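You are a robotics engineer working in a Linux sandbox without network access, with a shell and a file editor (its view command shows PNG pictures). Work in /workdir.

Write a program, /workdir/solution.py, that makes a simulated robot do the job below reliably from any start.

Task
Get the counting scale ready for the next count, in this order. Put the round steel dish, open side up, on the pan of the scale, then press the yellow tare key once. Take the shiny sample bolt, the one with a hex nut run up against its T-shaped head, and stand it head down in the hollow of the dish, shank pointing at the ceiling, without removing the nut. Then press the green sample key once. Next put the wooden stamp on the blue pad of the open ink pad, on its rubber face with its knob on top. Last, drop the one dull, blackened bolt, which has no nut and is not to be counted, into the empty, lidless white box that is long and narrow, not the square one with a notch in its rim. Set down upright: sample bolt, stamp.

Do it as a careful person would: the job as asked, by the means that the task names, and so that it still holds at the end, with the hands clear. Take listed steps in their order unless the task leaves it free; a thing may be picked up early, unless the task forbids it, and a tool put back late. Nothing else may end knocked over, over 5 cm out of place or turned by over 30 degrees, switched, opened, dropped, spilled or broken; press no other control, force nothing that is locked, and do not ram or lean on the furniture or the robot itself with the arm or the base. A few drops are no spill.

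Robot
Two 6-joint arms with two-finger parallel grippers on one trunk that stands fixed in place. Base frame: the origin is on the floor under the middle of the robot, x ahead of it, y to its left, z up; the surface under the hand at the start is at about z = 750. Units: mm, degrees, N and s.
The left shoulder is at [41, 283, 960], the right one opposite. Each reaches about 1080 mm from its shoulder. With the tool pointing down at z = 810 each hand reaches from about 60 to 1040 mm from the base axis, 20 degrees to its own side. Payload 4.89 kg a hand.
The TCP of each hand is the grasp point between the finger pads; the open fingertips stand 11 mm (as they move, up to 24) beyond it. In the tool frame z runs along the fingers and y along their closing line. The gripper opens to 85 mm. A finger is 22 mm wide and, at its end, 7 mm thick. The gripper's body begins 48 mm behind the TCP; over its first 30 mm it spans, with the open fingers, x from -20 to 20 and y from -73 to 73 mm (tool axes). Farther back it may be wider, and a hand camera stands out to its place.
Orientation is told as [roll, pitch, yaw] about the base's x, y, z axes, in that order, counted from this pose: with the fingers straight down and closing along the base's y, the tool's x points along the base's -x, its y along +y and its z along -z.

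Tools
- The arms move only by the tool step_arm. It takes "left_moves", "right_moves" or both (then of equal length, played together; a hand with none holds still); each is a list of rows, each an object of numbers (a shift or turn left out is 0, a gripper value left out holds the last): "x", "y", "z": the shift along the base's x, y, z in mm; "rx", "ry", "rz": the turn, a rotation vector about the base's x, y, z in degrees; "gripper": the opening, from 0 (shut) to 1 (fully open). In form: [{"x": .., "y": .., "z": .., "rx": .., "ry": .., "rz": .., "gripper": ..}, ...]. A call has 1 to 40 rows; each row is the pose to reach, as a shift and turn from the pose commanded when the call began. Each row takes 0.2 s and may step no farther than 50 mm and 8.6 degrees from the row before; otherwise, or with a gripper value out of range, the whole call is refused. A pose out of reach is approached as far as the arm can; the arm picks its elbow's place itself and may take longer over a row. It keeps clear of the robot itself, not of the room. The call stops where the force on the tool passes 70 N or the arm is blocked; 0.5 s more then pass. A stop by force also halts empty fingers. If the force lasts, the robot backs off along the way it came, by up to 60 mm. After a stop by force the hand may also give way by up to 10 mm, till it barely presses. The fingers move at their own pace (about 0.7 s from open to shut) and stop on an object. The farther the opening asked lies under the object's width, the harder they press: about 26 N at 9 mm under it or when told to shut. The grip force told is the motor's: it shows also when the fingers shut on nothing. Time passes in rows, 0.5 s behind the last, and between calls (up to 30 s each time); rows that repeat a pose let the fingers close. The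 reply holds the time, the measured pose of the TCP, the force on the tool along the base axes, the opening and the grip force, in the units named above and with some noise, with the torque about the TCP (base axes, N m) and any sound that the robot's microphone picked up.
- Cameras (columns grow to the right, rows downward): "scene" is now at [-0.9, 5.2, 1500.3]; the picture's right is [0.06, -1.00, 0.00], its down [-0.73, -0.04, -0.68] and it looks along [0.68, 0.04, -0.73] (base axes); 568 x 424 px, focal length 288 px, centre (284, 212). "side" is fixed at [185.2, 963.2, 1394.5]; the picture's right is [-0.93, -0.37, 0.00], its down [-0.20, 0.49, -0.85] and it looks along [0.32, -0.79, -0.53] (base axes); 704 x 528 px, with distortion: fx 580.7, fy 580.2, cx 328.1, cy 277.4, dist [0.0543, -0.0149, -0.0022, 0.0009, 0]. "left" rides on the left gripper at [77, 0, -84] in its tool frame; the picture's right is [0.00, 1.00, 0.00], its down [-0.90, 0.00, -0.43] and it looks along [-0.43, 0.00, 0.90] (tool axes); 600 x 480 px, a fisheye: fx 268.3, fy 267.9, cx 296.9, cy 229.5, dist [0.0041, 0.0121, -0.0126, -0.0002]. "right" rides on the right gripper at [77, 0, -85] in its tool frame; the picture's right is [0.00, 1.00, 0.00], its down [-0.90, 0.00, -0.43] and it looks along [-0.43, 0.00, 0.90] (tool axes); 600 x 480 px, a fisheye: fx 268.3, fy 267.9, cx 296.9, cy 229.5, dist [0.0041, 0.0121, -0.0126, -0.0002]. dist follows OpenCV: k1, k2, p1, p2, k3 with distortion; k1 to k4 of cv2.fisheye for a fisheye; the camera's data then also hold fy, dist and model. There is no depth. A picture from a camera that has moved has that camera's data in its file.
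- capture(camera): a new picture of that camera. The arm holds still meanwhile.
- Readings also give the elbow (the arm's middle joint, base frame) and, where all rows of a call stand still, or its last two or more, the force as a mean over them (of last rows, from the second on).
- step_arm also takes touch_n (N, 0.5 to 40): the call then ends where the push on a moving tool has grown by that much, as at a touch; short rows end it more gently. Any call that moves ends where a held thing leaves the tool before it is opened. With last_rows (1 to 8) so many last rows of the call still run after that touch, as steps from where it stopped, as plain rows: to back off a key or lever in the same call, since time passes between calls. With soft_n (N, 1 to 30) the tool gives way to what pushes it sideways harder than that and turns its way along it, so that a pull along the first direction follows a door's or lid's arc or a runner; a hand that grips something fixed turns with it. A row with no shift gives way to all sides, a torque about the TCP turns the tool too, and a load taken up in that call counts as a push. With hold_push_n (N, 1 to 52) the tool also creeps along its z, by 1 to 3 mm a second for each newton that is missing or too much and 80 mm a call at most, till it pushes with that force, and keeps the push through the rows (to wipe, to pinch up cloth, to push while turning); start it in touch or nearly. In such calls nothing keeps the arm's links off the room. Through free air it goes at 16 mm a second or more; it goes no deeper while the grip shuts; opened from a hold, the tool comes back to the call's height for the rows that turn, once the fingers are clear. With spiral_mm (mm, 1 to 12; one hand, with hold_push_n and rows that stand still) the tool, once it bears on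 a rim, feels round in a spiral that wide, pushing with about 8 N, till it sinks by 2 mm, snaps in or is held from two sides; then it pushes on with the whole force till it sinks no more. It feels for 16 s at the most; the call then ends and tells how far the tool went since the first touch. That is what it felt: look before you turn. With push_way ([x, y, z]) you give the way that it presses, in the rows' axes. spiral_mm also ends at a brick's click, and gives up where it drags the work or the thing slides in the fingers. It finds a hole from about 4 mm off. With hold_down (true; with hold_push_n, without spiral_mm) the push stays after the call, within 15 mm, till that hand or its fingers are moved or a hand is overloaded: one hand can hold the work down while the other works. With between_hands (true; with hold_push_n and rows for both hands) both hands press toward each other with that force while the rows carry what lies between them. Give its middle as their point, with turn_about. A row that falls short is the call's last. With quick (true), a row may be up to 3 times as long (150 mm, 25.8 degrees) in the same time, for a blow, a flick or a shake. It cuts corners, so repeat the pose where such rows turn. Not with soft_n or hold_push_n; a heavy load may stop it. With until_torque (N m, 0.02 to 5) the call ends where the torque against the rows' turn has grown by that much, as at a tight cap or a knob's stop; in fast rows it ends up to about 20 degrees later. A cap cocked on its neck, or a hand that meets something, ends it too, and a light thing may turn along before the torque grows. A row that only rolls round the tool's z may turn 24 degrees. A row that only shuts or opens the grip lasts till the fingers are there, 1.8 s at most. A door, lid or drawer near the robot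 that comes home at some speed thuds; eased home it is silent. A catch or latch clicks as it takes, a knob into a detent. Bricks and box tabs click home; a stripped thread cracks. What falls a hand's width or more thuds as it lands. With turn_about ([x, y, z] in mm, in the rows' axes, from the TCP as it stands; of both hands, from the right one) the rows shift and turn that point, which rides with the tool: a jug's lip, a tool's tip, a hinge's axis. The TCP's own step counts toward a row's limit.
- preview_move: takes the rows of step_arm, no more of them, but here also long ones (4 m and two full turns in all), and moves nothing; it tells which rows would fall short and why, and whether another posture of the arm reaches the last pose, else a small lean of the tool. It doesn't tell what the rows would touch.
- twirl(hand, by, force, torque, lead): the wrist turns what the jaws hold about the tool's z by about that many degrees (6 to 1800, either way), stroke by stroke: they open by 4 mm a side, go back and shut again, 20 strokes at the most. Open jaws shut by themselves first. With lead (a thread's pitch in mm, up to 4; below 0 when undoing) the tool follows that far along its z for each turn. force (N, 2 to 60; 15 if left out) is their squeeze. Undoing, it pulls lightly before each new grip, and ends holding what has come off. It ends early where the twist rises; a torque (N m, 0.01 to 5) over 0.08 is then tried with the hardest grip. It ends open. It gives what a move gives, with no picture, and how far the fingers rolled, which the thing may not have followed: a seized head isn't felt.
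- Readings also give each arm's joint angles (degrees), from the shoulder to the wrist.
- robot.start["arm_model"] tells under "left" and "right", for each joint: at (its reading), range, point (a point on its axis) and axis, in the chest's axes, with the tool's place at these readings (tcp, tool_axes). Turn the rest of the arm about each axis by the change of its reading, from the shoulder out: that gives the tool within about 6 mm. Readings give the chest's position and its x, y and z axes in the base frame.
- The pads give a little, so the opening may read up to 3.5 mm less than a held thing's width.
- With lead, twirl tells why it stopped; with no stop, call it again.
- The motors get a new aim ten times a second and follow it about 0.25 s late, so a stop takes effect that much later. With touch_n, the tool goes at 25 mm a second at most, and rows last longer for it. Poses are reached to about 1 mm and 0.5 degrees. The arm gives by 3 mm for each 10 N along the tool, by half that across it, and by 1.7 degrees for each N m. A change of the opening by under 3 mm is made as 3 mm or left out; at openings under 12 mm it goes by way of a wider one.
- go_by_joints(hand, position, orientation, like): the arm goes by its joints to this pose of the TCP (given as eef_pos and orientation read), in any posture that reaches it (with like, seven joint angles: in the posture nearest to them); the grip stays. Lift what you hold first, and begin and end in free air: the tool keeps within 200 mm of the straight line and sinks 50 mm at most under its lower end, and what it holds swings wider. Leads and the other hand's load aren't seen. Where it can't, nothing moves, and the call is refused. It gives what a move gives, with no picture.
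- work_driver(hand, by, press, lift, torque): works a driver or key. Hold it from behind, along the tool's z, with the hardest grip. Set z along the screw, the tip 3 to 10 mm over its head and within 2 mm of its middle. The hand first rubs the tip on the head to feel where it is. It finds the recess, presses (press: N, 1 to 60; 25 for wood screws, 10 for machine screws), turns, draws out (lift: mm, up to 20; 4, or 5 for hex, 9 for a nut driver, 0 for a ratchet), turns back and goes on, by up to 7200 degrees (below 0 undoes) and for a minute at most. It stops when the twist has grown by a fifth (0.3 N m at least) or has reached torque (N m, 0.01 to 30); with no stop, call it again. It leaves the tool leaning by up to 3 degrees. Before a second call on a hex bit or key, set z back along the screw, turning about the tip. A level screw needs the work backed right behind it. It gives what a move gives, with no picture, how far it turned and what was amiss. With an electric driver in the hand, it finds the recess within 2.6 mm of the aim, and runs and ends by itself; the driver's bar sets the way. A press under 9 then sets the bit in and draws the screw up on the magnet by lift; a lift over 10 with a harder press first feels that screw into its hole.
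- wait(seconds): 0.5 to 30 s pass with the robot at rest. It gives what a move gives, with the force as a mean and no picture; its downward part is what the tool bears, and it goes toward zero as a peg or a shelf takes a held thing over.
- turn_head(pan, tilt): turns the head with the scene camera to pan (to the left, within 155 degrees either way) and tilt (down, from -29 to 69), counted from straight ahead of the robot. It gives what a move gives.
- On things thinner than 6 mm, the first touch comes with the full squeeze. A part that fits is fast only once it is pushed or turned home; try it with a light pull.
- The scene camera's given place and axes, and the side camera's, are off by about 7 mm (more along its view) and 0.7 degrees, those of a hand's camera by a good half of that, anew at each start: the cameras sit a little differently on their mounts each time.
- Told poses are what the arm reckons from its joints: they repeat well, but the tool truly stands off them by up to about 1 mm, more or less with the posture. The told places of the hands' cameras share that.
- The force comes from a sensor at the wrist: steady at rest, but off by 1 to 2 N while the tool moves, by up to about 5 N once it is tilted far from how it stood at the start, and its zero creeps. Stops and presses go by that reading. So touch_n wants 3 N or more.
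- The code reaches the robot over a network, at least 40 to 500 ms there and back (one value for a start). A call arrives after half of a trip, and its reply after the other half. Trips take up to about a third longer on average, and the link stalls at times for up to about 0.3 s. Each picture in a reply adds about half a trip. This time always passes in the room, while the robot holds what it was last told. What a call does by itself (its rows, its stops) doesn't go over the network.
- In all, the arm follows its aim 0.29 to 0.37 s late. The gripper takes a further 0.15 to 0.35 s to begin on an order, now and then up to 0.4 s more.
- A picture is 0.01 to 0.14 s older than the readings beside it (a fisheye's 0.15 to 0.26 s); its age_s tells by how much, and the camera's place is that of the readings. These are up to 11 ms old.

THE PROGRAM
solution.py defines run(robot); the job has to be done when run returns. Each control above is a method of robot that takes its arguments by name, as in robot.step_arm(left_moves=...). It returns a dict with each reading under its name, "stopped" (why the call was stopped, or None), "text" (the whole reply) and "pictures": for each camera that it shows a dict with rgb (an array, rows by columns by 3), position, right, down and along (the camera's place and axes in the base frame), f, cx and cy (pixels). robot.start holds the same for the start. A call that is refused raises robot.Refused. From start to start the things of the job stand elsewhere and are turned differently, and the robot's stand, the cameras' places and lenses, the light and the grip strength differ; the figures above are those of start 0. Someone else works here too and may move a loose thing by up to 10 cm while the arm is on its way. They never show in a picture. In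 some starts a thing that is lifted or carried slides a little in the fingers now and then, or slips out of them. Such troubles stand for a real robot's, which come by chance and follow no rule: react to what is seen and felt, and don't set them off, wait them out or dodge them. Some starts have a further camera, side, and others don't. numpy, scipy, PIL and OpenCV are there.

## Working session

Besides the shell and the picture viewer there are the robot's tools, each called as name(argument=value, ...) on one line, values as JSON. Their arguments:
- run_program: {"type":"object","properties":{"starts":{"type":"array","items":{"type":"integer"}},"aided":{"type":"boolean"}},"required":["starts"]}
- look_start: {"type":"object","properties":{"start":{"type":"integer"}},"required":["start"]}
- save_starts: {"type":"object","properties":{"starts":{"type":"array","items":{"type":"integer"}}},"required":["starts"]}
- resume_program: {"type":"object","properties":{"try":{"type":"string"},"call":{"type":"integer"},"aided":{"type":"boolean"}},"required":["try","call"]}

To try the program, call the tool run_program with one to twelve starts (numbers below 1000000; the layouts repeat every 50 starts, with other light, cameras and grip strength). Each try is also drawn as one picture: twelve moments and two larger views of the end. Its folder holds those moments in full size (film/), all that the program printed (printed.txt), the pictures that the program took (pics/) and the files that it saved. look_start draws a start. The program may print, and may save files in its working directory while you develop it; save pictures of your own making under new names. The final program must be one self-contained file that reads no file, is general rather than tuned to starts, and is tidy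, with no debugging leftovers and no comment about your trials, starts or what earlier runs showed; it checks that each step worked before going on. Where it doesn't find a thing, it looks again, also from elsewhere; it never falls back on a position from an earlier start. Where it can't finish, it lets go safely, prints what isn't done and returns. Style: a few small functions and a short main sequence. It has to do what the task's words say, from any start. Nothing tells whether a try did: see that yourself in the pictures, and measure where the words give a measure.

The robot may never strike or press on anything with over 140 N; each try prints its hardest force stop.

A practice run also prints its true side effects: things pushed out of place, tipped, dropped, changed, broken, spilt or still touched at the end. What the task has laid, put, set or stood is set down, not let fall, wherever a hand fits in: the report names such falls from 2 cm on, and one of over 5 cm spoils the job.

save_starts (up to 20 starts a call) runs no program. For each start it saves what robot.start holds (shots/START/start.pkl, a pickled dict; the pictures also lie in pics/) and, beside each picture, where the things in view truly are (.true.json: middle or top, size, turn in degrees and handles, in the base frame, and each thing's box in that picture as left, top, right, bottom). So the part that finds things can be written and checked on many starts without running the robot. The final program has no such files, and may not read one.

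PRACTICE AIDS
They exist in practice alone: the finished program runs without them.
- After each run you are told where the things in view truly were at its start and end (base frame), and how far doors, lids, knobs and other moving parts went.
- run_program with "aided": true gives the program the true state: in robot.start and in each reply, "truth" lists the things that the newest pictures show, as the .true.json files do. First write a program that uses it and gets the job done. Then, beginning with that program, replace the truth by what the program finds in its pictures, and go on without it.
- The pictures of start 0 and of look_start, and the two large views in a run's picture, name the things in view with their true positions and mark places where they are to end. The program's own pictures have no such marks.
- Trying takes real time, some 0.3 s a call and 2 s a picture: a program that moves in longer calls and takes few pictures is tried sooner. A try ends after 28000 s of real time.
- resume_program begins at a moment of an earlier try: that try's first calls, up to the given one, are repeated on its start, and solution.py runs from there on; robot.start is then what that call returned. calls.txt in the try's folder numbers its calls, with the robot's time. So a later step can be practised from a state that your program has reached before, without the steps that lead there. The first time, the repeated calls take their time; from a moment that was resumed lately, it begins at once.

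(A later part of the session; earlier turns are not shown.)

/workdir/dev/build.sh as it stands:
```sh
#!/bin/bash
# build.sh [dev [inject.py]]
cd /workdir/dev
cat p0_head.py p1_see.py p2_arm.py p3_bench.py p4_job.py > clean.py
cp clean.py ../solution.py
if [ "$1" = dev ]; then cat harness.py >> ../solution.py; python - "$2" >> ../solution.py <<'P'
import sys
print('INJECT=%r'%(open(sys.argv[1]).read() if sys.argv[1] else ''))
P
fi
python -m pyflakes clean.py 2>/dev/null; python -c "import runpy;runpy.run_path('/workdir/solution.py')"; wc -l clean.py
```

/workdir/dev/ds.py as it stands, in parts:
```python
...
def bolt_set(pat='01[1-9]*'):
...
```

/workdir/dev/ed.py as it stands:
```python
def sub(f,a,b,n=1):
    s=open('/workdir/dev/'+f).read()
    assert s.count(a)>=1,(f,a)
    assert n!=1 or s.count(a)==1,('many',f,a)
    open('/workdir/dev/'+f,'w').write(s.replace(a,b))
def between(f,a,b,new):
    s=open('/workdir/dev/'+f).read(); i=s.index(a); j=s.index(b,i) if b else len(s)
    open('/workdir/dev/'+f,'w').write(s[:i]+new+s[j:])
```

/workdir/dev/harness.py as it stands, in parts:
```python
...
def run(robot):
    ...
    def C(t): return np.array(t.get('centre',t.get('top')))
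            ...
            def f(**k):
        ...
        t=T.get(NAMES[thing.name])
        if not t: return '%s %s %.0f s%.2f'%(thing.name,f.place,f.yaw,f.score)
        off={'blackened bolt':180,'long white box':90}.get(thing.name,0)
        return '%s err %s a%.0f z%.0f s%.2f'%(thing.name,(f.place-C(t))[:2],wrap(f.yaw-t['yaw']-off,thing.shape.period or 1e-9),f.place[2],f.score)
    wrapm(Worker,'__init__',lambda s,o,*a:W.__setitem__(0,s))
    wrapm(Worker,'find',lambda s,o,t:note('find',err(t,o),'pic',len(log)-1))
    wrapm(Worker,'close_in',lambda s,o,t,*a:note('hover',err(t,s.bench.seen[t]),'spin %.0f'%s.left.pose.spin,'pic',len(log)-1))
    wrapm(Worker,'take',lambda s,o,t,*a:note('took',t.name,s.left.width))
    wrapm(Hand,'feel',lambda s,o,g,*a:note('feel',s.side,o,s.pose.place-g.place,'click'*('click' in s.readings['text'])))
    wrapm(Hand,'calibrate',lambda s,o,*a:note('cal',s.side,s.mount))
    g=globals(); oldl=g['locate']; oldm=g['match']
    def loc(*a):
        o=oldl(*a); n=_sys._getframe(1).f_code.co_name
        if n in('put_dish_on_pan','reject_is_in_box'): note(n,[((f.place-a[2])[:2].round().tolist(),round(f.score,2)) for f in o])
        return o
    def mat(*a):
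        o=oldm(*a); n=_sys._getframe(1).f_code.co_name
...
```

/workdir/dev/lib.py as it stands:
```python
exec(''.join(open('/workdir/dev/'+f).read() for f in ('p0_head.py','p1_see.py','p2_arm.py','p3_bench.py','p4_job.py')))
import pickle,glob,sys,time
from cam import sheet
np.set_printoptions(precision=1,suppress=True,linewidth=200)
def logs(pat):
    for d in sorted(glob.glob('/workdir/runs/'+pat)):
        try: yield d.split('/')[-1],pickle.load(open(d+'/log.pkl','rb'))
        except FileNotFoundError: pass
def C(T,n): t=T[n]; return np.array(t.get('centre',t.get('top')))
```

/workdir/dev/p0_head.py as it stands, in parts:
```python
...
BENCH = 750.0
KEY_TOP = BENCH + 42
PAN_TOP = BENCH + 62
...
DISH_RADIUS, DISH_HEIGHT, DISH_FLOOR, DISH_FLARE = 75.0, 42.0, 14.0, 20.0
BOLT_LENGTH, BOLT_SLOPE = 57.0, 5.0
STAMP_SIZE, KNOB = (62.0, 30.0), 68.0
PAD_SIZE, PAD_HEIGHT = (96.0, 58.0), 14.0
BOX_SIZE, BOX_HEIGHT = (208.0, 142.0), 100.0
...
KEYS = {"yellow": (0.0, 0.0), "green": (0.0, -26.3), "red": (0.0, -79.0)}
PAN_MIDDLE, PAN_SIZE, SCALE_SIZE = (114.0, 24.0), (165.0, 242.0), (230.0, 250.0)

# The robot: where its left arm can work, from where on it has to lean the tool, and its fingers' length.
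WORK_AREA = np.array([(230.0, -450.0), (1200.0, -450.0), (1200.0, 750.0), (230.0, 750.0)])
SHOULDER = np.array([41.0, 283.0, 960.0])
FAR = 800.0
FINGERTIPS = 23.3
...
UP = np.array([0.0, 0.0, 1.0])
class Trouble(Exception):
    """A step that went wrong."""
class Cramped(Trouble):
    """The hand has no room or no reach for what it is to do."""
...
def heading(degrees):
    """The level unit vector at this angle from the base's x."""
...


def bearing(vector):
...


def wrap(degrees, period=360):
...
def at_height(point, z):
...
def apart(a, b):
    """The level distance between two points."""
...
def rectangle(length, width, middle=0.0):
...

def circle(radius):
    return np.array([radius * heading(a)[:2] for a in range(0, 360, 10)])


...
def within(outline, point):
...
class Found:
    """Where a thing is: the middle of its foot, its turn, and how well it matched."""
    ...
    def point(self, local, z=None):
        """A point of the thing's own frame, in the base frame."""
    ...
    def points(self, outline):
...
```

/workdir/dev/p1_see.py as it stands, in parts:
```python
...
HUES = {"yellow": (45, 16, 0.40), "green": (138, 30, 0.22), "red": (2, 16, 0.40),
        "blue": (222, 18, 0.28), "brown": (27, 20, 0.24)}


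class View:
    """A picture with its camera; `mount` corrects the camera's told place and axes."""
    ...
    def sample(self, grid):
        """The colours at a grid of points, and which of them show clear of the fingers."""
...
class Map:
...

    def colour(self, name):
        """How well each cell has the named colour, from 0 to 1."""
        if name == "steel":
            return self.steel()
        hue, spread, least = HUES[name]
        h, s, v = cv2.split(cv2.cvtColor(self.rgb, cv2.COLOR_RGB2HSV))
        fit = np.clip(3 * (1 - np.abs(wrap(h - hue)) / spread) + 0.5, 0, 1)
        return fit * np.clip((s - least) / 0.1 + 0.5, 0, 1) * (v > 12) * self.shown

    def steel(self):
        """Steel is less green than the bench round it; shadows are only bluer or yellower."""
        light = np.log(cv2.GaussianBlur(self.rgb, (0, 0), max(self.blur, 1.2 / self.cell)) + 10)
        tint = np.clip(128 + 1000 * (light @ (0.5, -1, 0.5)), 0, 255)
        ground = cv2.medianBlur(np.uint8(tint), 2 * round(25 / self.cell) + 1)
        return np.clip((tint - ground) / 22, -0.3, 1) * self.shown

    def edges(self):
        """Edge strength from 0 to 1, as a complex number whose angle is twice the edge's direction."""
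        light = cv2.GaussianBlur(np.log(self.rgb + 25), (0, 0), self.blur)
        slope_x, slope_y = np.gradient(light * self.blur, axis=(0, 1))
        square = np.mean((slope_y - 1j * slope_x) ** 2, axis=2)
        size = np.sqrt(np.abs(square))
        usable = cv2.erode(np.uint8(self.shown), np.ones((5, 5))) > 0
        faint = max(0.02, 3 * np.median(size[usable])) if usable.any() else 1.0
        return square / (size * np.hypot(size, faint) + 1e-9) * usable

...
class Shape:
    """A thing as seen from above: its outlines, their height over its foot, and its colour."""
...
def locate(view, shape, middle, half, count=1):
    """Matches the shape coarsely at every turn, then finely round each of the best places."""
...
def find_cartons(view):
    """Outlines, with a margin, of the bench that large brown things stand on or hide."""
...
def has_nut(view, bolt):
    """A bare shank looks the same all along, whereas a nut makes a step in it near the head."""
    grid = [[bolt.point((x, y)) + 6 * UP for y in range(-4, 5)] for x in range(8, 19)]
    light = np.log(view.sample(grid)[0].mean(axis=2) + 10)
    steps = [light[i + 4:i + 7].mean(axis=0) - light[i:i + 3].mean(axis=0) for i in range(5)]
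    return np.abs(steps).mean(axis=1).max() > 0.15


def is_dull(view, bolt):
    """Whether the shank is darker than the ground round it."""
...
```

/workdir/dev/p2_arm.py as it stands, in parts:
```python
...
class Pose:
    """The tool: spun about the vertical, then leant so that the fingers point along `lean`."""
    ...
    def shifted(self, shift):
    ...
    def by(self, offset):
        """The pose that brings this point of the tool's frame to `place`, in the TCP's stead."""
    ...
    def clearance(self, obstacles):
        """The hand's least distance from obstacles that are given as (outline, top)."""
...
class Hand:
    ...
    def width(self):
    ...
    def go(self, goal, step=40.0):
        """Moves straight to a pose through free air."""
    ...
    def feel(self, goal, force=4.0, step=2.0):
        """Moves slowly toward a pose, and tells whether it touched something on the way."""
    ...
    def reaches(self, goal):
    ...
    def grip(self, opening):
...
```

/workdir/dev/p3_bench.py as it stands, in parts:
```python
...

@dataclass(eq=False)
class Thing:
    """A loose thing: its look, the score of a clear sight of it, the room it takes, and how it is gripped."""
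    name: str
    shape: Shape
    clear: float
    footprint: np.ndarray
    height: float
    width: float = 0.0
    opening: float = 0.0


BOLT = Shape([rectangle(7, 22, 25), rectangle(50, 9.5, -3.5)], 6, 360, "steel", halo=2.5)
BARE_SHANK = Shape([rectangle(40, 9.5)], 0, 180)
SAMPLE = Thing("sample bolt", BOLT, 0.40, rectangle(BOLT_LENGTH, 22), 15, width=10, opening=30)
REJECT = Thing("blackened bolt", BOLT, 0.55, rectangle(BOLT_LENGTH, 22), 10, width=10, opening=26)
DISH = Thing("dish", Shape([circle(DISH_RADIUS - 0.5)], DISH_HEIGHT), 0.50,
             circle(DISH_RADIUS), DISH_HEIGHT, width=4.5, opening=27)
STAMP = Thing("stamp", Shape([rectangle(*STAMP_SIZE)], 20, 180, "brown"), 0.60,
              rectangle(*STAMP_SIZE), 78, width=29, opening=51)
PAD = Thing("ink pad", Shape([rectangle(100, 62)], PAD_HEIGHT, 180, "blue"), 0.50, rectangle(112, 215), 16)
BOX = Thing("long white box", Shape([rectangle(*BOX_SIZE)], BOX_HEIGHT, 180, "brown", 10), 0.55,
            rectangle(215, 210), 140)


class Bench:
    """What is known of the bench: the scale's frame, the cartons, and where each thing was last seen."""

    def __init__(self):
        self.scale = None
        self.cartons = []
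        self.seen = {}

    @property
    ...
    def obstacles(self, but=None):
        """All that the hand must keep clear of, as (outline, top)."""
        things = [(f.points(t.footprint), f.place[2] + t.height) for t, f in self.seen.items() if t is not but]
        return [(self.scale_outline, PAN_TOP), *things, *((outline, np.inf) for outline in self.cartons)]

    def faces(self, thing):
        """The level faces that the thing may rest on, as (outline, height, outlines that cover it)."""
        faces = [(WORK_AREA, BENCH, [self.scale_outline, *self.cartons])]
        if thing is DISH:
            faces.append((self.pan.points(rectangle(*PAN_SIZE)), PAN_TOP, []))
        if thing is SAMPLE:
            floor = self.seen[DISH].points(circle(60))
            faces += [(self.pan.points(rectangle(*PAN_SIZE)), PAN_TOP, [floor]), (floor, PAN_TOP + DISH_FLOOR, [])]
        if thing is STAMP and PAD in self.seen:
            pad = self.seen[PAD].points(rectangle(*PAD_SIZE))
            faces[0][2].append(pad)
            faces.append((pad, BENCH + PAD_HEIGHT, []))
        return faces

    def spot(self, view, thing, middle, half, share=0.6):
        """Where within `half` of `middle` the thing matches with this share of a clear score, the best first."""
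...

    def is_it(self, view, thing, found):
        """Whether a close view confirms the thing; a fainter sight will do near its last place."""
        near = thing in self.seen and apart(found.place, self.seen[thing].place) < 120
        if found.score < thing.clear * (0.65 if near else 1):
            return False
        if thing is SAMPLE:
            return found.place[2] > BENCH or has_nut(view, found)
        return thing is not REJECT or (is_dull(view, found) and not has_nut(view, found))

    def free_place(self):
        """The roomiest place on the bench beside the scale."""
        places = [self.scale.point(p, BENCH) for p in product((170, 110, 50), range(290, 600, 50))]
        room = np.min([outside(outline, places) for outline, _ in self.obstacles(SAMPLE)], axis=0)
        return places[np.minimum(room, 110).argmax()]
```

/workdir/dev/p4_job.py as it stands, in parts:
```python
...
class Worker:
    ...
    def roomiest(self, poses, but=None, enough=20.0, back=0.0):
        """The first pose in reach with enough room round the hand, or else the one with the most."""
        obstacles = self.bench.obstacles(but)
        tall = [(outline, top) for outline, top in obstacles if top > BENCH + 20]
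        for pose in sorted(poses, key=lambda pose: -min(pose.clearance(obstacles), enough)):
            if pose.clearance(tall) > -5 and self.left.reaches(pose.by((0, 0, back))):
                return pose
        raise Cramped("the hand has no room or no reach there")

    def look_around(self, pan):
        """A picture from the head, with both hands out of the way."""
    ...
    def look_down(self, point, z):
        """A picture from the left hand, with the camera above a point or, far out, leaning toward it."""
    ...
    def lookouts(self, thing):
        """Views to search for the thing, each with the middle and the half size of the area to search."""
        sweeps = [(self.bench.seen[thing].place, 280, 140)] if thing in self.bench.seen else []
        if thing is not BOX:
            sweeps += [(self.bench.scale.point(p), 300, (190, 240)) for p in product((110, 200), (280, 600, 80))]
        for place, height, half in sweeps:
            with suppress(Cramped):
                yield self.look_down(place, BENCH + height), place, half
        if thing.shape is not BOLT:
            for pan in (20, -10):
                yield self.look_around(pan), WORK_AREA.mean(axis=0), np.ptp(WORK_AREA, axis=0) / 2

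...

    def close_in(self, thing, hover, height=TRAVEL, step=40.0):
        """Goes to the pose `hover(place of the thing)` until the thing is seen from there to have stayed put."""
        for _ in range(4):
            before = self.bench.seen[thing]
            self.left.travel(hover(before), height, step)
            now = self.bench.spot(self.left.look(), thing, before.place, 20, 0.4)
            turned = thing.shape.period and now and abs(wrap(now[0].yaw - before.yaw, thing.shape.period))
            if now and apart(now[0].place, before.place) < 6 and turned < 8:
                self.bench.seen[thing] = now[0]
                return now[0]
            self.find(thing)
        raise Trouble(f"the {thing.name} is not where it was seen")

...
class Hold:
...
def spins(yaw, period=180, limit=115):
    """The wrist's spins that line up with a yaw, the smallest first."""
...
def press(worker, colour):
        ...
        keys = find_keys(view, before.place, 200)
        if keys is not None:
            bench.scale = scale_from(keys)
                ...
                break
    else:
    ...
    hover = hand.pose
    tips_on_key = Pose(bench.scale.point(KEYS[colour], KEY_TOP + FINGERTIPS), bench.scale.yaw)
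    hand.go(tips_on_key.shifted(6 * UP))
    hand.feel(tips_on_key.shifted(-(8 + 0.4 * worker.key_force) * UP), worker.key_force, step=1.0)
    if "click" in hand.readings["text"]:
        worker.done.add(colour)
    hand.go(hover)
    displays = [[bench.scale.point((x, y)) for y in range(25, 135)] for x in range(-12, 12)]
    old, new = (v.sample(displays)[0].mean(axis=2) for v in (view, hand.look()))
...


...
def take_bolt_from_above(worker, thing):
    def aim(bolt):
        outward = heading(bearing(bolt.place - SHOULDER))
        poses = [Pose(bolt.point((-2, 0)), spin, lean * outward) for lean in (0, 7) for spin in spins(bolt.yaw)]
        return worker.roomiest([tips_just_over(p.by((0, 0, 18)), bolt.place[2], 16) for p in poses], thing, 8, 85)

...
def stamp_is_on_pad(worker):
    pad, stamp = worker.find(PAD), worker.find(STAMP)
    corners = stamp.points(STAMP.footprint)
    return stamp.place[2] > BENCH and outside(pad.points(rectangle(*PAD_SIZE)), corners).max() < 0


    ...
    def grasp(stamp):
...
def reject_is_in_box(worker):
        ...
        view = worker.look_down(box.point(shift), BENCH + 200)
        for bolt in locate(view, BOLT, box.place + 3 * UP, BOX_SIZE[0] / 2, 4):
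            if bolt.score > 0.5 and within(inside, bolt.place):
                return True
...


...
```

```bash
cd /workdir/dev; cat > e2.py <<'E'
from ed import *
between('p1_see.py','    def colour(self, name)','    def edges(self)','''    def colour(self, name):
        """How well each cell has the named colour, from 0 to 1."""
        if name == "steel":
            return self.steel()
        if name == "not brown":
            return self.shown - self.colour("brown")
        hue, spread, least = HUES[name]
        h, s, v = cv2.split(cv2.cvtColor(self.rgb, cv2.COLOR_RGB2HSV))
        fit = np.clip(3 * (1 - np.abs(wrap(h - hue)) / spread) + 0.5, 0, 1)
        return fit * np.clip((s - least) / 0.1 + 0.5, 0, 1) * (v > 12) * self.shown

    def steel(self):
        """Steel is redder than the bench round it, and brighter where it shines; a shadow is neither."""
        def excess(values):
            levels = np.clip(128 + 18 * values, 0, 255)
            return (levels - 0.5 - cv2.medianBlur(np.uint8(levels), 2 * round(25 / self.cell) + 1)) / 18

        rgb = cv2.GaussianBlur(self.rgb, (0, 0), max(self.blur, 1.2 / self.cell))
        grey = np.minimum(rgb.mean(axis=2), 255)
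        redness, shine = np.log(rgb + 10) @ (30, -45, 15), 1.7 * np.log((grey + 10) / (262 - grey))
        return np.clip(excess(redness) + np.maximum(0, excess(shine)), -0.3, 1) * self.shown

''')
sub('p0_head.py','''def circle(radius):''','''def stepped(start, *steps):
    """An outline along x that is made of steps, each given by its end and its width."""
    starts = [start, *(end for end, _ in steps)]
    side = np.array([(x, width / 2) for begin, (end, width) in zip(starts, steps) for x in (begin, end)])
    return np.vstack([side, side[::-1] * (1, -1)])


def circle(radius):''')
between('p3_bench.py','@dataclass(eq=False)','class Bench','''@dataclass(eq=False)
class Thing:
    """A loose thing: its look, the score of a clear sight of it, its bulk as (outline, height), its grip."""
    name: str
    shape: Shape
    clear: float
    bulk: list
    width: float = 0.0
    opening: float = 0.0


NUTTED = stepped(-BOLT_LENGTH / 2, (12.5, 9.5), (21.5, 16), (BOLT_LENGTH / 2, 22))
PLAIN = [rectangle(7, 22, 25), rectangle(50, 9.5, -3.5)]
SAMPLE = Thing("sample bolt", Shape([NUTTED], 8, 360, "steel", 2.5), 0.52, [(NUTTED, 17)], width=10, opening=30)
REJECT = Thing("blackened bolt", Shape(PLAIN, 6, 360, "steel", 2.5), 0.57, [(NUTTED, 10)], width=10, opening=26)
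DISH = Thing("dish", Shape([circle(DISH_RADIUS - 0.5)], DISH_HEIGHT), 0.52,
             [(circle(DISH_RADIUS), DISH_HEIGHT)], width=4.5, opening=27)
STAMP = Thing("stamp", Shape([rectangle(*STAMP_SIZE)], 20, 180, "brown"), 0.55,
              [(rectangle(*STAMP_SIZE), 24), (circle(15), 78)], width=29, opening=51)
PAD = Thing("ink pad", Shape([rectangle(100, 62)], PAD_HEIGHT, 180, "blue"), 0.55, [(rectangle(112, 215), 16)])
BOX = Thing("long white box", Shape([rectangle(*BOX_SIZE)], BOX_HEIGHT, 180, "brown", 10), 0.60,
            [(rectangle(215, 210), 140)])
BARE_SHANK = Shape([rectangle(40, 9.5)], 0, 180)
BOLT_IN_BOX = Shape(PLAIN, 6, 360, "not brown", 2.5)


''')
sub('p3_bench.py','''        things = [(f.points(t.footprint), f.place[2] + t.height) for t, f in self.seen.items() if t is not but]
''','''        things = [(found.points(outline), found.place[2] + height)
                  for thing, found in self.seen.items() if thing is not but for outline, height in thing.bulk]
''')
sub('p3_bench.py','''        faces = [(WORK_AREA, BENCH, [self.scale_outline, *self.cartons])]''','''        faces = [(self.scale.points(BENCH_AREA), BENCH, [self.scale_outline, *self.cartons])]''')
sub('p3_bench.py','''        if thing is SAMPLE:
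            floor''','''        if thing is SAMPLE and SAMPLE in self.seen:
            floor''')
between('p3_bench.py','    def is_it','    def free_place','')
sub('p3_bench.py','''class Bench:''','''def passes_for(thing, view, found):
    """Tells the two bolts from each other in a close view."""
    if thing is SAMPLE:
        return found.place[2] > BENCH or has_nut(view, found)
    return thing is not REJECT or (is_dull(view, found) and not has_nut(view, found))


class Bench:''')
sub('p0_head.py','''WORK_AREA = np.array([(230.0, -450.0), (1200.0, -450.0), (1200.0, 750.0), (230.0, 750.0)])
''','')
sub('p0_head.py','''# The robot: where its left arm can work, from where on it has to lean the tool, and its fingers' length.''','''# The robot: its left shoulder, from where on it has to lean the tool, its fingers' length, and a slanting grasp.''')
sub('p0_head.py','''(165.0, 242.0), (230.0, 250.0)
''','''(165.0, 242.0), (230.0, 250.0)
BENCH_AREA = np.array([(-45.0, -180.0), (850.0, -180.0), (850.0, 1000.0), (-45.0, 1000.0)])
''')
between('p4_job.py','        obstacles = self.bench.obstacles(but)','        raise Cramped("the hand','''        obstacles = self.bench.obstacles(but)
        tall = [(outline, top) for outline, top in obstacles if top > BENCH + 20]
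        for pose in sorted(poses, key=lambda pose: [-min(pose.clearance(some), enough) for some in (tall, obstacles)]):
            if pose.clearance(tall) > -5 and self.left.reaches(pose.by((0, 0, back))):
                return pose
''')
between('p4_job.py','        if thing.shape is not BOLT','    def close_in','''        if thing not in (SAMPLE, REJECT):
            for pan in (20, -10):
                yield self.look_around(pan), self.bench.scale.place, 1000

    def find(self, thing):
        """Looks from one place after another until a close view shows the thing clearly; else takes the best."""
        best = Found(None, score=0.65 * thing.clear)
        for i, (view, middle, half) in enumerate(self.lookouts(thing)):
            for rough in self.bench.spot(view, thing, middle, half)[:3]:
                with suppress(Cramped):
                    aside = 30 * heading(120 * i) * (i > 1)
                    close = self.look_down(rough.place + aside, rough.place[2] + thing.shape.height + 150)
                    sights = [f for f in self.bench.spot(close, thing, rough.place, 45) if passes_for(thing, close, f)]
                    best = max([best, *sights], key=lambda found: found.score)
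                if best.score > thing.clear:
                    break
            if best.score > thing.clear:
                break
        if best.place is None:
            raise Trouble(f"the {thing.name} is not to be seen")
        self.bench.seen[thing] = best
        return best

''')
between('p4_job.py','    tips_on_key =','    if "click"','''    lean = 12 * heading(bench.scale.yaw + 90)
    on_key = Pose(bench.scale.point(KEYS[colour], KEY_TOP), bench.scale.yaw, lean).by((0, -7, FINGERTIPS))
    hand.go(on_key.shifted(4 * UP), step=15)
    hand.feel(on_key.shifted(-(6 + 0.4 * worker.key_force) * UP), worker.key_force, step=0.3)
''')
sub('p4_job.py','''    hand.go(hover)
''','''    hand.go(hand.pose.shifted(15 * UP))
    hand.go(hover)
''')
sub('p4_job.py','''        outward = heading(bearing(bolt.place - SHOULDER))
        poses = [Pose(bolt.point((-2, 0)), spin, lean * outward) for lean in (0, 7) for spin in spins(bolt.yaw)]
''','''        leans = [lean * heading(bolt.yaw) for lean in (0, 14, -14, 28, -28)]
        leans.append(7 * heading(bearing(bolt.place - SHOULDER)))
        poses = [Pose(bolt.point((-2, 0)), spin, lean) for lean in leans for spin in spins(bolt.yaw)]
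''')
sub('p4_job.py','stamp.points(STAMP.footprint)','stamp.points(rectangle(*STAMP_SIZE))')
sub('p4_job.py','locate(view, BOLT, box','locate(view, BOLT_IN_BOX, box')
sub('harness.py',"'click'*('click' in s.readings['text'])","'click '*s.readings['text'].count('click')")
E
python e2.py; ./build.sh dev; sed -i 's/^if __name__.*/if 0:/' ds.py; cat > t8.py <<'E'
from ds import *
from multiprocessing import Pool
cv2.setNumThreads(1)
def one(run):
    run,log=next(logs(run)); out=[]; cnt={}
    for i,(c,p,m,T) in enumerate(log):
        if p.get('model')!='fisheye' or 'press' in c or 'tare key' not in T: continue
        v=View(p,m); b=Bench(); b.scale=Found(at_height(C(T,'tare key'),KEY_TOP),0)
        if not cnt: cart=find_cartons(View(log[0][1]))
        cnt['x']=1; b.cartons=cart
        if 'reject_is_in_box' in c and 'find' not in c:
            bx=Found(at_height(C(T,'oblong lidless box'),750),T['oblong lidless box']['yaw']+90)
            out.append((run,i,'BOX',[(round(f.score,2),round(apart(f.place,C(T,'blackened t-bolt')))) for f in locate(v,BOLT_IN_BOX,bx.place+3*UP,104,4) if within(bx.points(rectangle(*BOX_SIZE)*.95),f.place)])); continue
        for th,key,tagw in ((SAMPLE,'sample bolt','stand_sample'),(REJECT,'blackened t-bolt','drop_reject')):
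            if 'look_down' not in c or key not in T or v.place[0]>800 or not (tagw in c or c.endswith('/find/new/'+tagw[:4])): continue
            cnt[key]=cnt.get(key,0)+1
            if cnt[key]>6: continue
            b.seen={DISH:Found(at_height(C(T,'steel parts dish'),PAN_TOP)),SAMPLE:None}
            fs=b.spot(v,th,v.place,(190,240) if 'lookouts' in c else 80,0.3); t=C(T,key)
            tr=[round(f.score,2) for f in fs if apart(f.place,t)<15][:1]
            fa=[(round(f.score,2),f.place.round().tolist()) for f in fs if apart(f.place,t)>15 and ('lookouts' in c or passes_for(th,v,f))][:1]
            out.append((run,i,th.name[:6],'far' if 'lookouts' in c else 'close',tr,fa))
    return out
if __name__=='__main__':
    with Pool(2) as p:
        for o in p.imap(one,[d.split('/')[-1] for d in sorted(glob.glob('/workdir/runs/01[1-3]*'))]):
            print(o[0][0],' | '.join(' '.join(map(str,x[1:])) for x in o))
E
time python t8.py
```

```text
1000 clean.py
011_start14 13 sample far [0.69] [(0.51, [408.0, -287.0, 812.0])] | 14 sample close [0.69] [(0.27, [555.0, -21.0, 750.0])] | 34 blacke far [] [(0.46, [337.0, -165.0, 750.0])] | 35 blacke close [] [] | 36 blacke close [] [] | 37 blacke close [] [] | 38 blacke far [0.6] [(0.56, [397.0, 326.0, 750.0])] | 39 blacke close [0.69] [] | 42 BOX [(0.64, 2)]
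012_start118 13 sample far [0.64] [(0.72, [413.0, 225.0, 750.0])] | 14 sample close [] [(0.28, [447.0, 149.0, 750.0])] | 15 sample close [0.69] [(0.24, [503.0, 30.0, 750.0])] | 35 blacke far [0.75] [(0.44, [288.0, -116.0, 750.0])] | 36 blacke close [0.74] [(0.32, [397.0, 244.0, 750.0])] | 41 BOX [(0.38, 4)]
012_start121 13 sample far [0.66] [(0.6, [356.0, 198.0, 750.0])] | 14 sample close [] [] | 15 sample close [0.64] [(0.25, [506.0, -19.0, 750.0])] | 35 blacke far [0.67] [(0.58, [352.0, 198.0, 750.0])] | 36 blacke close [0.78] [] | 39 blacke far [0.76] [(0.59, [415.0, 304.0, 750.0])] | 40 blacke close [0.77] [(0.51, [353.0, 198.0, 750.0])] | 43 blacke far [0.75] [(0.58, [414.0, 208.0, 750.0])] | 44 blacke close [0.77] [(0.55, [356.0, 198.0, 750.0])]
012_start122 16 sample far [0.67] [(0.62, [563.0, 197.0, 750.0])] | 17 sample close [0.69] [(0.28, [553.0, 79.0, 750.0])] | 37 blacke far [0.67] [] | 38 blacke close [0.78] [(0.35, [541.0, 190.0, 750.0])] | 43 BOX [(0.61, 3)]
012_start123 16 sample far [0.67] [(0.66, [436.0, 217.0, 750.0])] | 17 sample close [] [] | 18 sample close [0.69] [(0.25, [554.0, 29.0, 750.0])] | 38 blacke far [0.68] [(0.44, [336.0, -114.0, 750.0])] | 39 blacke close [0.8] [(0.36, [407.0, 294.0, 750.0])] | 44 BOX [(0.62, 3)]
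012_start128 16 sample far [0.68] [(0.62, [592.0, 93.0, 750.0])] | 17 sample close [0.45] [(0.22, [585.0, 29.0, 750.0])] | 18 sample close [0.74] [(0.3, [554.0, 29.0, 750.0])] | 38 blacke far [0.64] [(0.42, [335.0, -115.0, 750.0])] | 39 blacke close [0.79] [(0.31, [568.0, 104.0, 750.0])] | 44 BOX [(0.63, 1)]
012_start137 19 sample far [0.65] [(0.64, [476.0, 105.0, 750.0])] | 20 sample close [] [] | 21 sample close [0.72] [(0.27, [553.0, -21.0, 750.0])] | 41 blacke far [0.62] [] | 42 blacke close [0.71] [(0.31, [478.0, 78.0, 750.0])] | 47 BOX [(0.44, 3)]
012_start139 13 sample far [0.7] [(0.57, [349.0, 218.0, 750.0])] | 14 sample close [0.73] [(0.3, [553.0, 78.0, 750.0])] | 34 blacke far [0.59] [(0.47, [334.0, 241.0, 750.0])] | 35 blacke close [0.72] [] | 40 BOX [(0.54, 2)]
012_start2 13 sample far [0.71] [(0.48, [535.0, 41.0, 750.0])] | 14 sample close [0.71] [(0.25, [506.0, -21.0, 750.0])] | 34 blacke far [] [(0.4, [528.0, -229.0, 750.0])] | 35 blacke close [] [] | 36 blacke close [] [] | 37 blacke far [0.73] [(0.48, [394.0, 386.0, 750.0])] | 38 blacke close [0.78] [(0.4, [425.0, 300.0, 750.0])] | 43 BOX [(0.66, 2)]
013_start121 11 sample far [0.68] [(0.62, [338.0, 117.0, 750.0])] | 12 sample close [] [(0.52, [358.0, 198.0, 750.0])] | 13 sample close [0.66] [(0.23, [506.0, -20.0, 750.0])] | 34 blacke far [0.65] [(0.49, [350.0, 196.0, 750.0])] | 35 blacke close [0.77] [(0.54, [357.0, 198.0, 750.0])] | 40 BOX [(0.6, 3)]
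013_start123 14 sample far [0.7] [(0.65, [436.0, 218.0, 750.0])] | 15 sample close [] [] | 16 sample close [0.68] [(0.25, [554.0, 30.0, 750.0])] | 37 blacke far [0.67] [(0.4, [337.0, -114.0, 750.0])] | 38 blacke close [0.81] [(0.35, [407.0, 294.0, 750.0])] | 43 BOX [(0.57, 2)]
013_start124 11 sample far [0.69] [(0.56, [309.0, 236.0, 750.0])] | 12 sample close [0.73] [(0.3, [503.0, 30.0, 750.0])] | 39 blacke far [0.5] [(0.5, [331.0, 244.0, 750.0])] | 40 blacke close [0.75] [(0.5, [306.0, 235.0, 750.0])] | 43 blacke far [0.63] [(0.54, [282.0, 227.0, 750.0])] | 44 blacke close [0.73] [(0.51, [306.0, 235.0, 750.0])] | 47 blacke far [0.64] [(0.55, [282.0, 227.0, 750.0])] | 48 blacke close [0.72] [(0.49, [306.0, 235.0, 750.0])]
013_start150 11 sample far [0.64] [(0.63, [466.0, 73.0, 750.0])] | 12 sample close [0.71] [(0.24, [505.0, 29.0, 750.0])] | 13 sample close [0.69] [] | 39 blacke far [0.71] [] | 40 blacke close [0.76] [(0.33, [484.0, 90.0, 750.0])] | 45 BOX [(0.66, 2)]
013_start151 11 sample far [0.68] [(0.63, [371.0, 158.0, 750.0])] | 12 sample close [0.73] [(0.28, [503.0, -20.0, 750.0])] | 33 blacke far [0.57] [(0.58, [375.0, 159.0, 750.0])] | 34 blacke close [0.79] [(0.31, [554.0, 118.0, 750.0])] | 39 BOX [(0.64, 2)]
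013_start153 24 sample far [0.66] [(0.65, [306.0, 228.0, 750.0])] | 25 sample close [0.5] [(0.25, [503.0, 24.0, 750.0])] | 26 sample close [0.74] [(0.39, [519.0, 82.0, 750.0])] | 47 blacke far [0.69] [(0.57, [304.0, 228.0, 750.0])] | 48 blacke close [0.81] [(0.3, [500.0, 108.0, 750.0])] | 53 BOX [(0.63, 2)]
013_start155 11 sample far [0.51] [(0.46, [410.0, -289.0, 812.0])] | 12 sample close [] [(0.48, [358.0, -171.0, 750.0])] | 13 sample close [] [(0.5, [336.0, -198.0, 750.0])] | 15 sample close [] [(0.46, [358.0, -175.0, 750.0])] | 16 sample close [] [(0.51, [335.0, -171.0, 750.0])] | 17 sample close [] [(0.43, [336.0, -199.0, 750.0])] | 93 blacke far [0.72] [(0.58, [417.0, 353.0, 750.0])] | 94 blacke close [0.72] [(0.34, [437.0, 327.0, 750.0])] | 99 BOX [(0.56, 3)]
013_start156 11 sample far [0.67] [(0.46, [489.0, -164.0, 812.0])] | 12 sample close [0.75] [(0.28, [504.0, 79.0, 750.0])] | 26 sample close [] [(0.46, [356.0, -113.0, 812.0])] | 27 sample close [] [(0.38, [361.0, -87.0, 812.0])] | 29 sample close [] [] | 30 sample far [0.47] [(0.47, [542.0, -142.0, 750.0])]
013_start159 14 sample far [0.71] [(0.64, [465.0, 222.0, 750.0])] | 15 sample close [] [] | 16 sample close [0.72] [(0.26, [505.0, 79.0, 750.0])] | 37 blacke far [0.68] [(0.43, [287.0, 276.0, 750.0])] | 38 blacke close [0.71] [(0.32, [382.0, 300.0, 750.0])] | 43 BOX [(0.61, 4)]
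013_start160 13 sample far [0.69] [(0.53, [400.0, 135.0, 750.0])] | 14 sample close [0.72] [(0.25, [504.0, 32.0, 750.0])] | 35 blacke far [] [(0.53, [401.0, 137.0, 750.0])] | 36 blacke close [] [(0.48, [432.0, 214.0, 750.0])] | 37 blacke close [] [] | 38 blacke close [] [(0.53, [379.0, 132.0, 750.0])] | 39 blacke far [0.64] [(0.6, [411.0, 238.0, 750.0])] | 40 blacke close [0.7] [(0.29, [510.0, 325.0, 750.0])] | 45 BOX [(0.59, 2)]
013_start162 11 sample far [0.67] [(0.56, [336.0, 141.0, 750.0])] | 12 sample close [] [] | 13 sample close [] [] | 14 sample close [] [] | 15 sample far [] [(0.62, [441.0, 378.0, 750.0])] | 16 sample close [] [(0.19, [448.0, 340.0, 750.0])] | 45 blacke far [] [(0.58, [334.0, 142.0, 750.0])] | 46 blacke close [] [(0.53, [374.0, 177.0, 750.0])] | 47 blacke close [] [(0.45, [339.0, 140.0, 750.0])] | 48 blacke close [] [(0.5, [373.0, 179.0, 750.0])] | 49 blacke far [0.68] [(0.51, [337.0, 200.0, 750.0])] | 50 blacke close [0.74] [(0.29, [448.0, 401.0, 750.0])] | 55 BOX [(0.67, 2)]
013_start163 11 sample far [0.66] [(0.64, [518.0, 167.0, 750.0])] | 12 sample close [0.64] [(0.25, [504.0, 80.0, 750.0])] | 33 blacke far [0.59] [(0.58, [399.0, 184.0, 750.0])] | 34 blacke close [0.69] [(0.42, [467.0, 246.0, 750.0])] | 39 BOX [(0.55, 2)]
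real	1m20.930s
user	2m34.992s
sys	0m1.633s
```

```bash
cd /workdir/dev; cat > e3.py <<'E'
from ed import *
sub('p1_see.py','''        if name == "steel":
            return self.steel()
        if name == "not brown":
            return self.shown - self.colour("brown")
''','''        if name in TINTS:
            return self.metal(TINTS[name])
''')
sub('p1_see.py','''    def steel(self):
        """Steel is redder than the bench round it, and brighter where it shines; a shadow is neither."""''','''    def metal(self, weights):
        """Metal has another tint than the ground round it, and is brighter where it shines; a shadow is not."""''')
sub('p1_see.py','''redness, shine = np.log(rgb + 10) @ (30, -45, 15),''','''tint, shine = np.log(rgb + 10) @ weights,''')
sub('p1_see.py','excess(redness)','excess(tint)')
sub('p1_see.py','''"brown": (27, 20, 0.24)}
''','''"brown": (27, 20, 0.24)}
# Weights of red, green and blue that bring steel out against the grey bench and against brown card.
TINTS = {"steel": (30, -45, 15), "steel on card": (-4, 0, 4)}
''')
sub('p3_bench.py','"not brown"','"steel on card"')
sub('p3_bench.py','2.5), 0.52,','2.5), 0.58,')
sub('p3_bench.py','2.5), 0.57,','2.5), 0.62,')
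E
python e3.py; cat > t9.py <<'E'
from ds import *
L=[]
for run,log in logs('01[1-3]*'):
    for i,(c,p,m,T) in enumerate(log):
        if 'reject_is_in_box' in c and 'find' not in c: L.append((View(p,m),T,1))
        if 'drop_reject' in c and 'lookouts' not in c and 'close_in' not in c and p['position'][0]>800 and C(T,'blackened t-bolt')[0]<800 and len(L)%2==0: L.append((View(p,m),T,0))
for w in ((-4,0,4),(-7,0,7),(8,-22,14),(22,-45,23)):
    TINTS['steel on card']=w; tr=[];fa=[]
    for v,T,pos in L:
        bx=Found(at_height(C(T,'oblong lidless box'),750),T['oblong lidless box']['yaw']+90)
        fs=[f for f in locate(v,BOLT_IN_BOX,bx.place+3*UP,104,4) if within(bx.points(rectangle(*BOX_SIZE)*.95),f.place)]
        t=C(T,'blackened t-bolt')
        if pos: tr.append(max([f.score for f in fs if apart(f.place,t)<10]+[0]))
        fa.append(max([f.score for f in fs if apart(f.place,t)>45]+[0]))
    print(w,'true',np.sort(np.array(tr)*100).astype(int),'false',np.sort(np.array(fa)*100).astype(int)[-8:])
def nutstep(view,bolt):
    grid = [[bolt.point((x, y)) + 6 * UP for y in range(-4, 5)] for x in range(8, 19)]
    light = np.log(view.sample(grid)[0].mean(axis=2) + 10)
    return np.abs([light[i + 4:i + 7].mean(axis=0) - light[i:i + 3].mean(axis=0) for i in range(5)]).mean(axis=1).max()
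R={}
for d in bolt_set():
    v=d['v'];t=d['true']
    if d['kind']=='near' and apart(v.place,t.place)<45:
        o=[]
        for th in (SAMPLE,REJECT):
            f=locate(v,th.shape,t.place,10)[0]; o+=[f.score,nutstep(v,f),is_dull(v,f)]
        R.setdefault(d['name'],[]).append(o)
np.set_printoptions(precision=2)
for k,v in R.items():
    v=np.array(v,float); print(k,len(v),'as sample: score,step,dull | as reject\n',v.min(0),'\n',v.max(0),'\n diff',np.sort(v[:,0]-v[:,3])[[0,1,-2,-1]])
E
time python t9.py
```

```text
(-4, 0, 4) true [59 65 66 68 70 70 72 72 72 74 75 76 77 78 79 79 80 81] false [34 34 34 36 36 37 37 37]
(-7, 0, 7) true [56 62 63 65 67 67 69 70 70 72 73 74 76 76 78 78 79 80] false [40 40 40 41 42 43 43 43]
(8, -22, 14) true [64 66 66 68 69 70 72 73 74 76 76 77 79 80 80 80 82 83] false [39 40 40 41 41 42 45 45]
(22, -45, 23) true [65 67 69 70 72 73 73 76 76 77 78 78 79 80 80 83 83 87] false [47 48 48 49 49 50 51 52]
S 16 as sample: score,step,dull | as reject
 [0.64 0.15 0.   0.66 0.16 0.  ] 
 [0.75 0.42 1.   0.77 0.42 1.  ] 
 diff [-0.04 -0.04 -0.01  0.02]
R 16 as sample: score,step,dull | as reject
 [0.63 0.02 1.   0.69 0.03 1.  ] 
 [0.73 0.05 1.   0.8  0.04 1.  ] 
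 diff [-0.1  -0.1  -0.03 -0.03]
real	1m49.873s
user	1m48.659s
sys	0m1.284s
```

```bash
cd /workdir/dev; python - <<'E'
from ed import *
sub('p1_see.py','.max() > 0.15','.max() > 0.10')
sub('p4_job.py','bolt.score > 0.5 and','bolt.score > 0.48 and')
E
./build.sh dev; cat > sum.sh <<'E'
#!/bin/bash
cd /workdir/runs
for d in $1*; do echo "== $d $(tail -1 $d/notes.txt)"; grep -h "TRUE-\|STOP st\|PRINT [TN]\|click click" $d/notes.txt | grep -v "PRINT Trouble: stopped" | cut -c1-${2:-170} | head -${3:-12}; done
E
chmod +x sum.sh
```

```text
1000 clean.py
```

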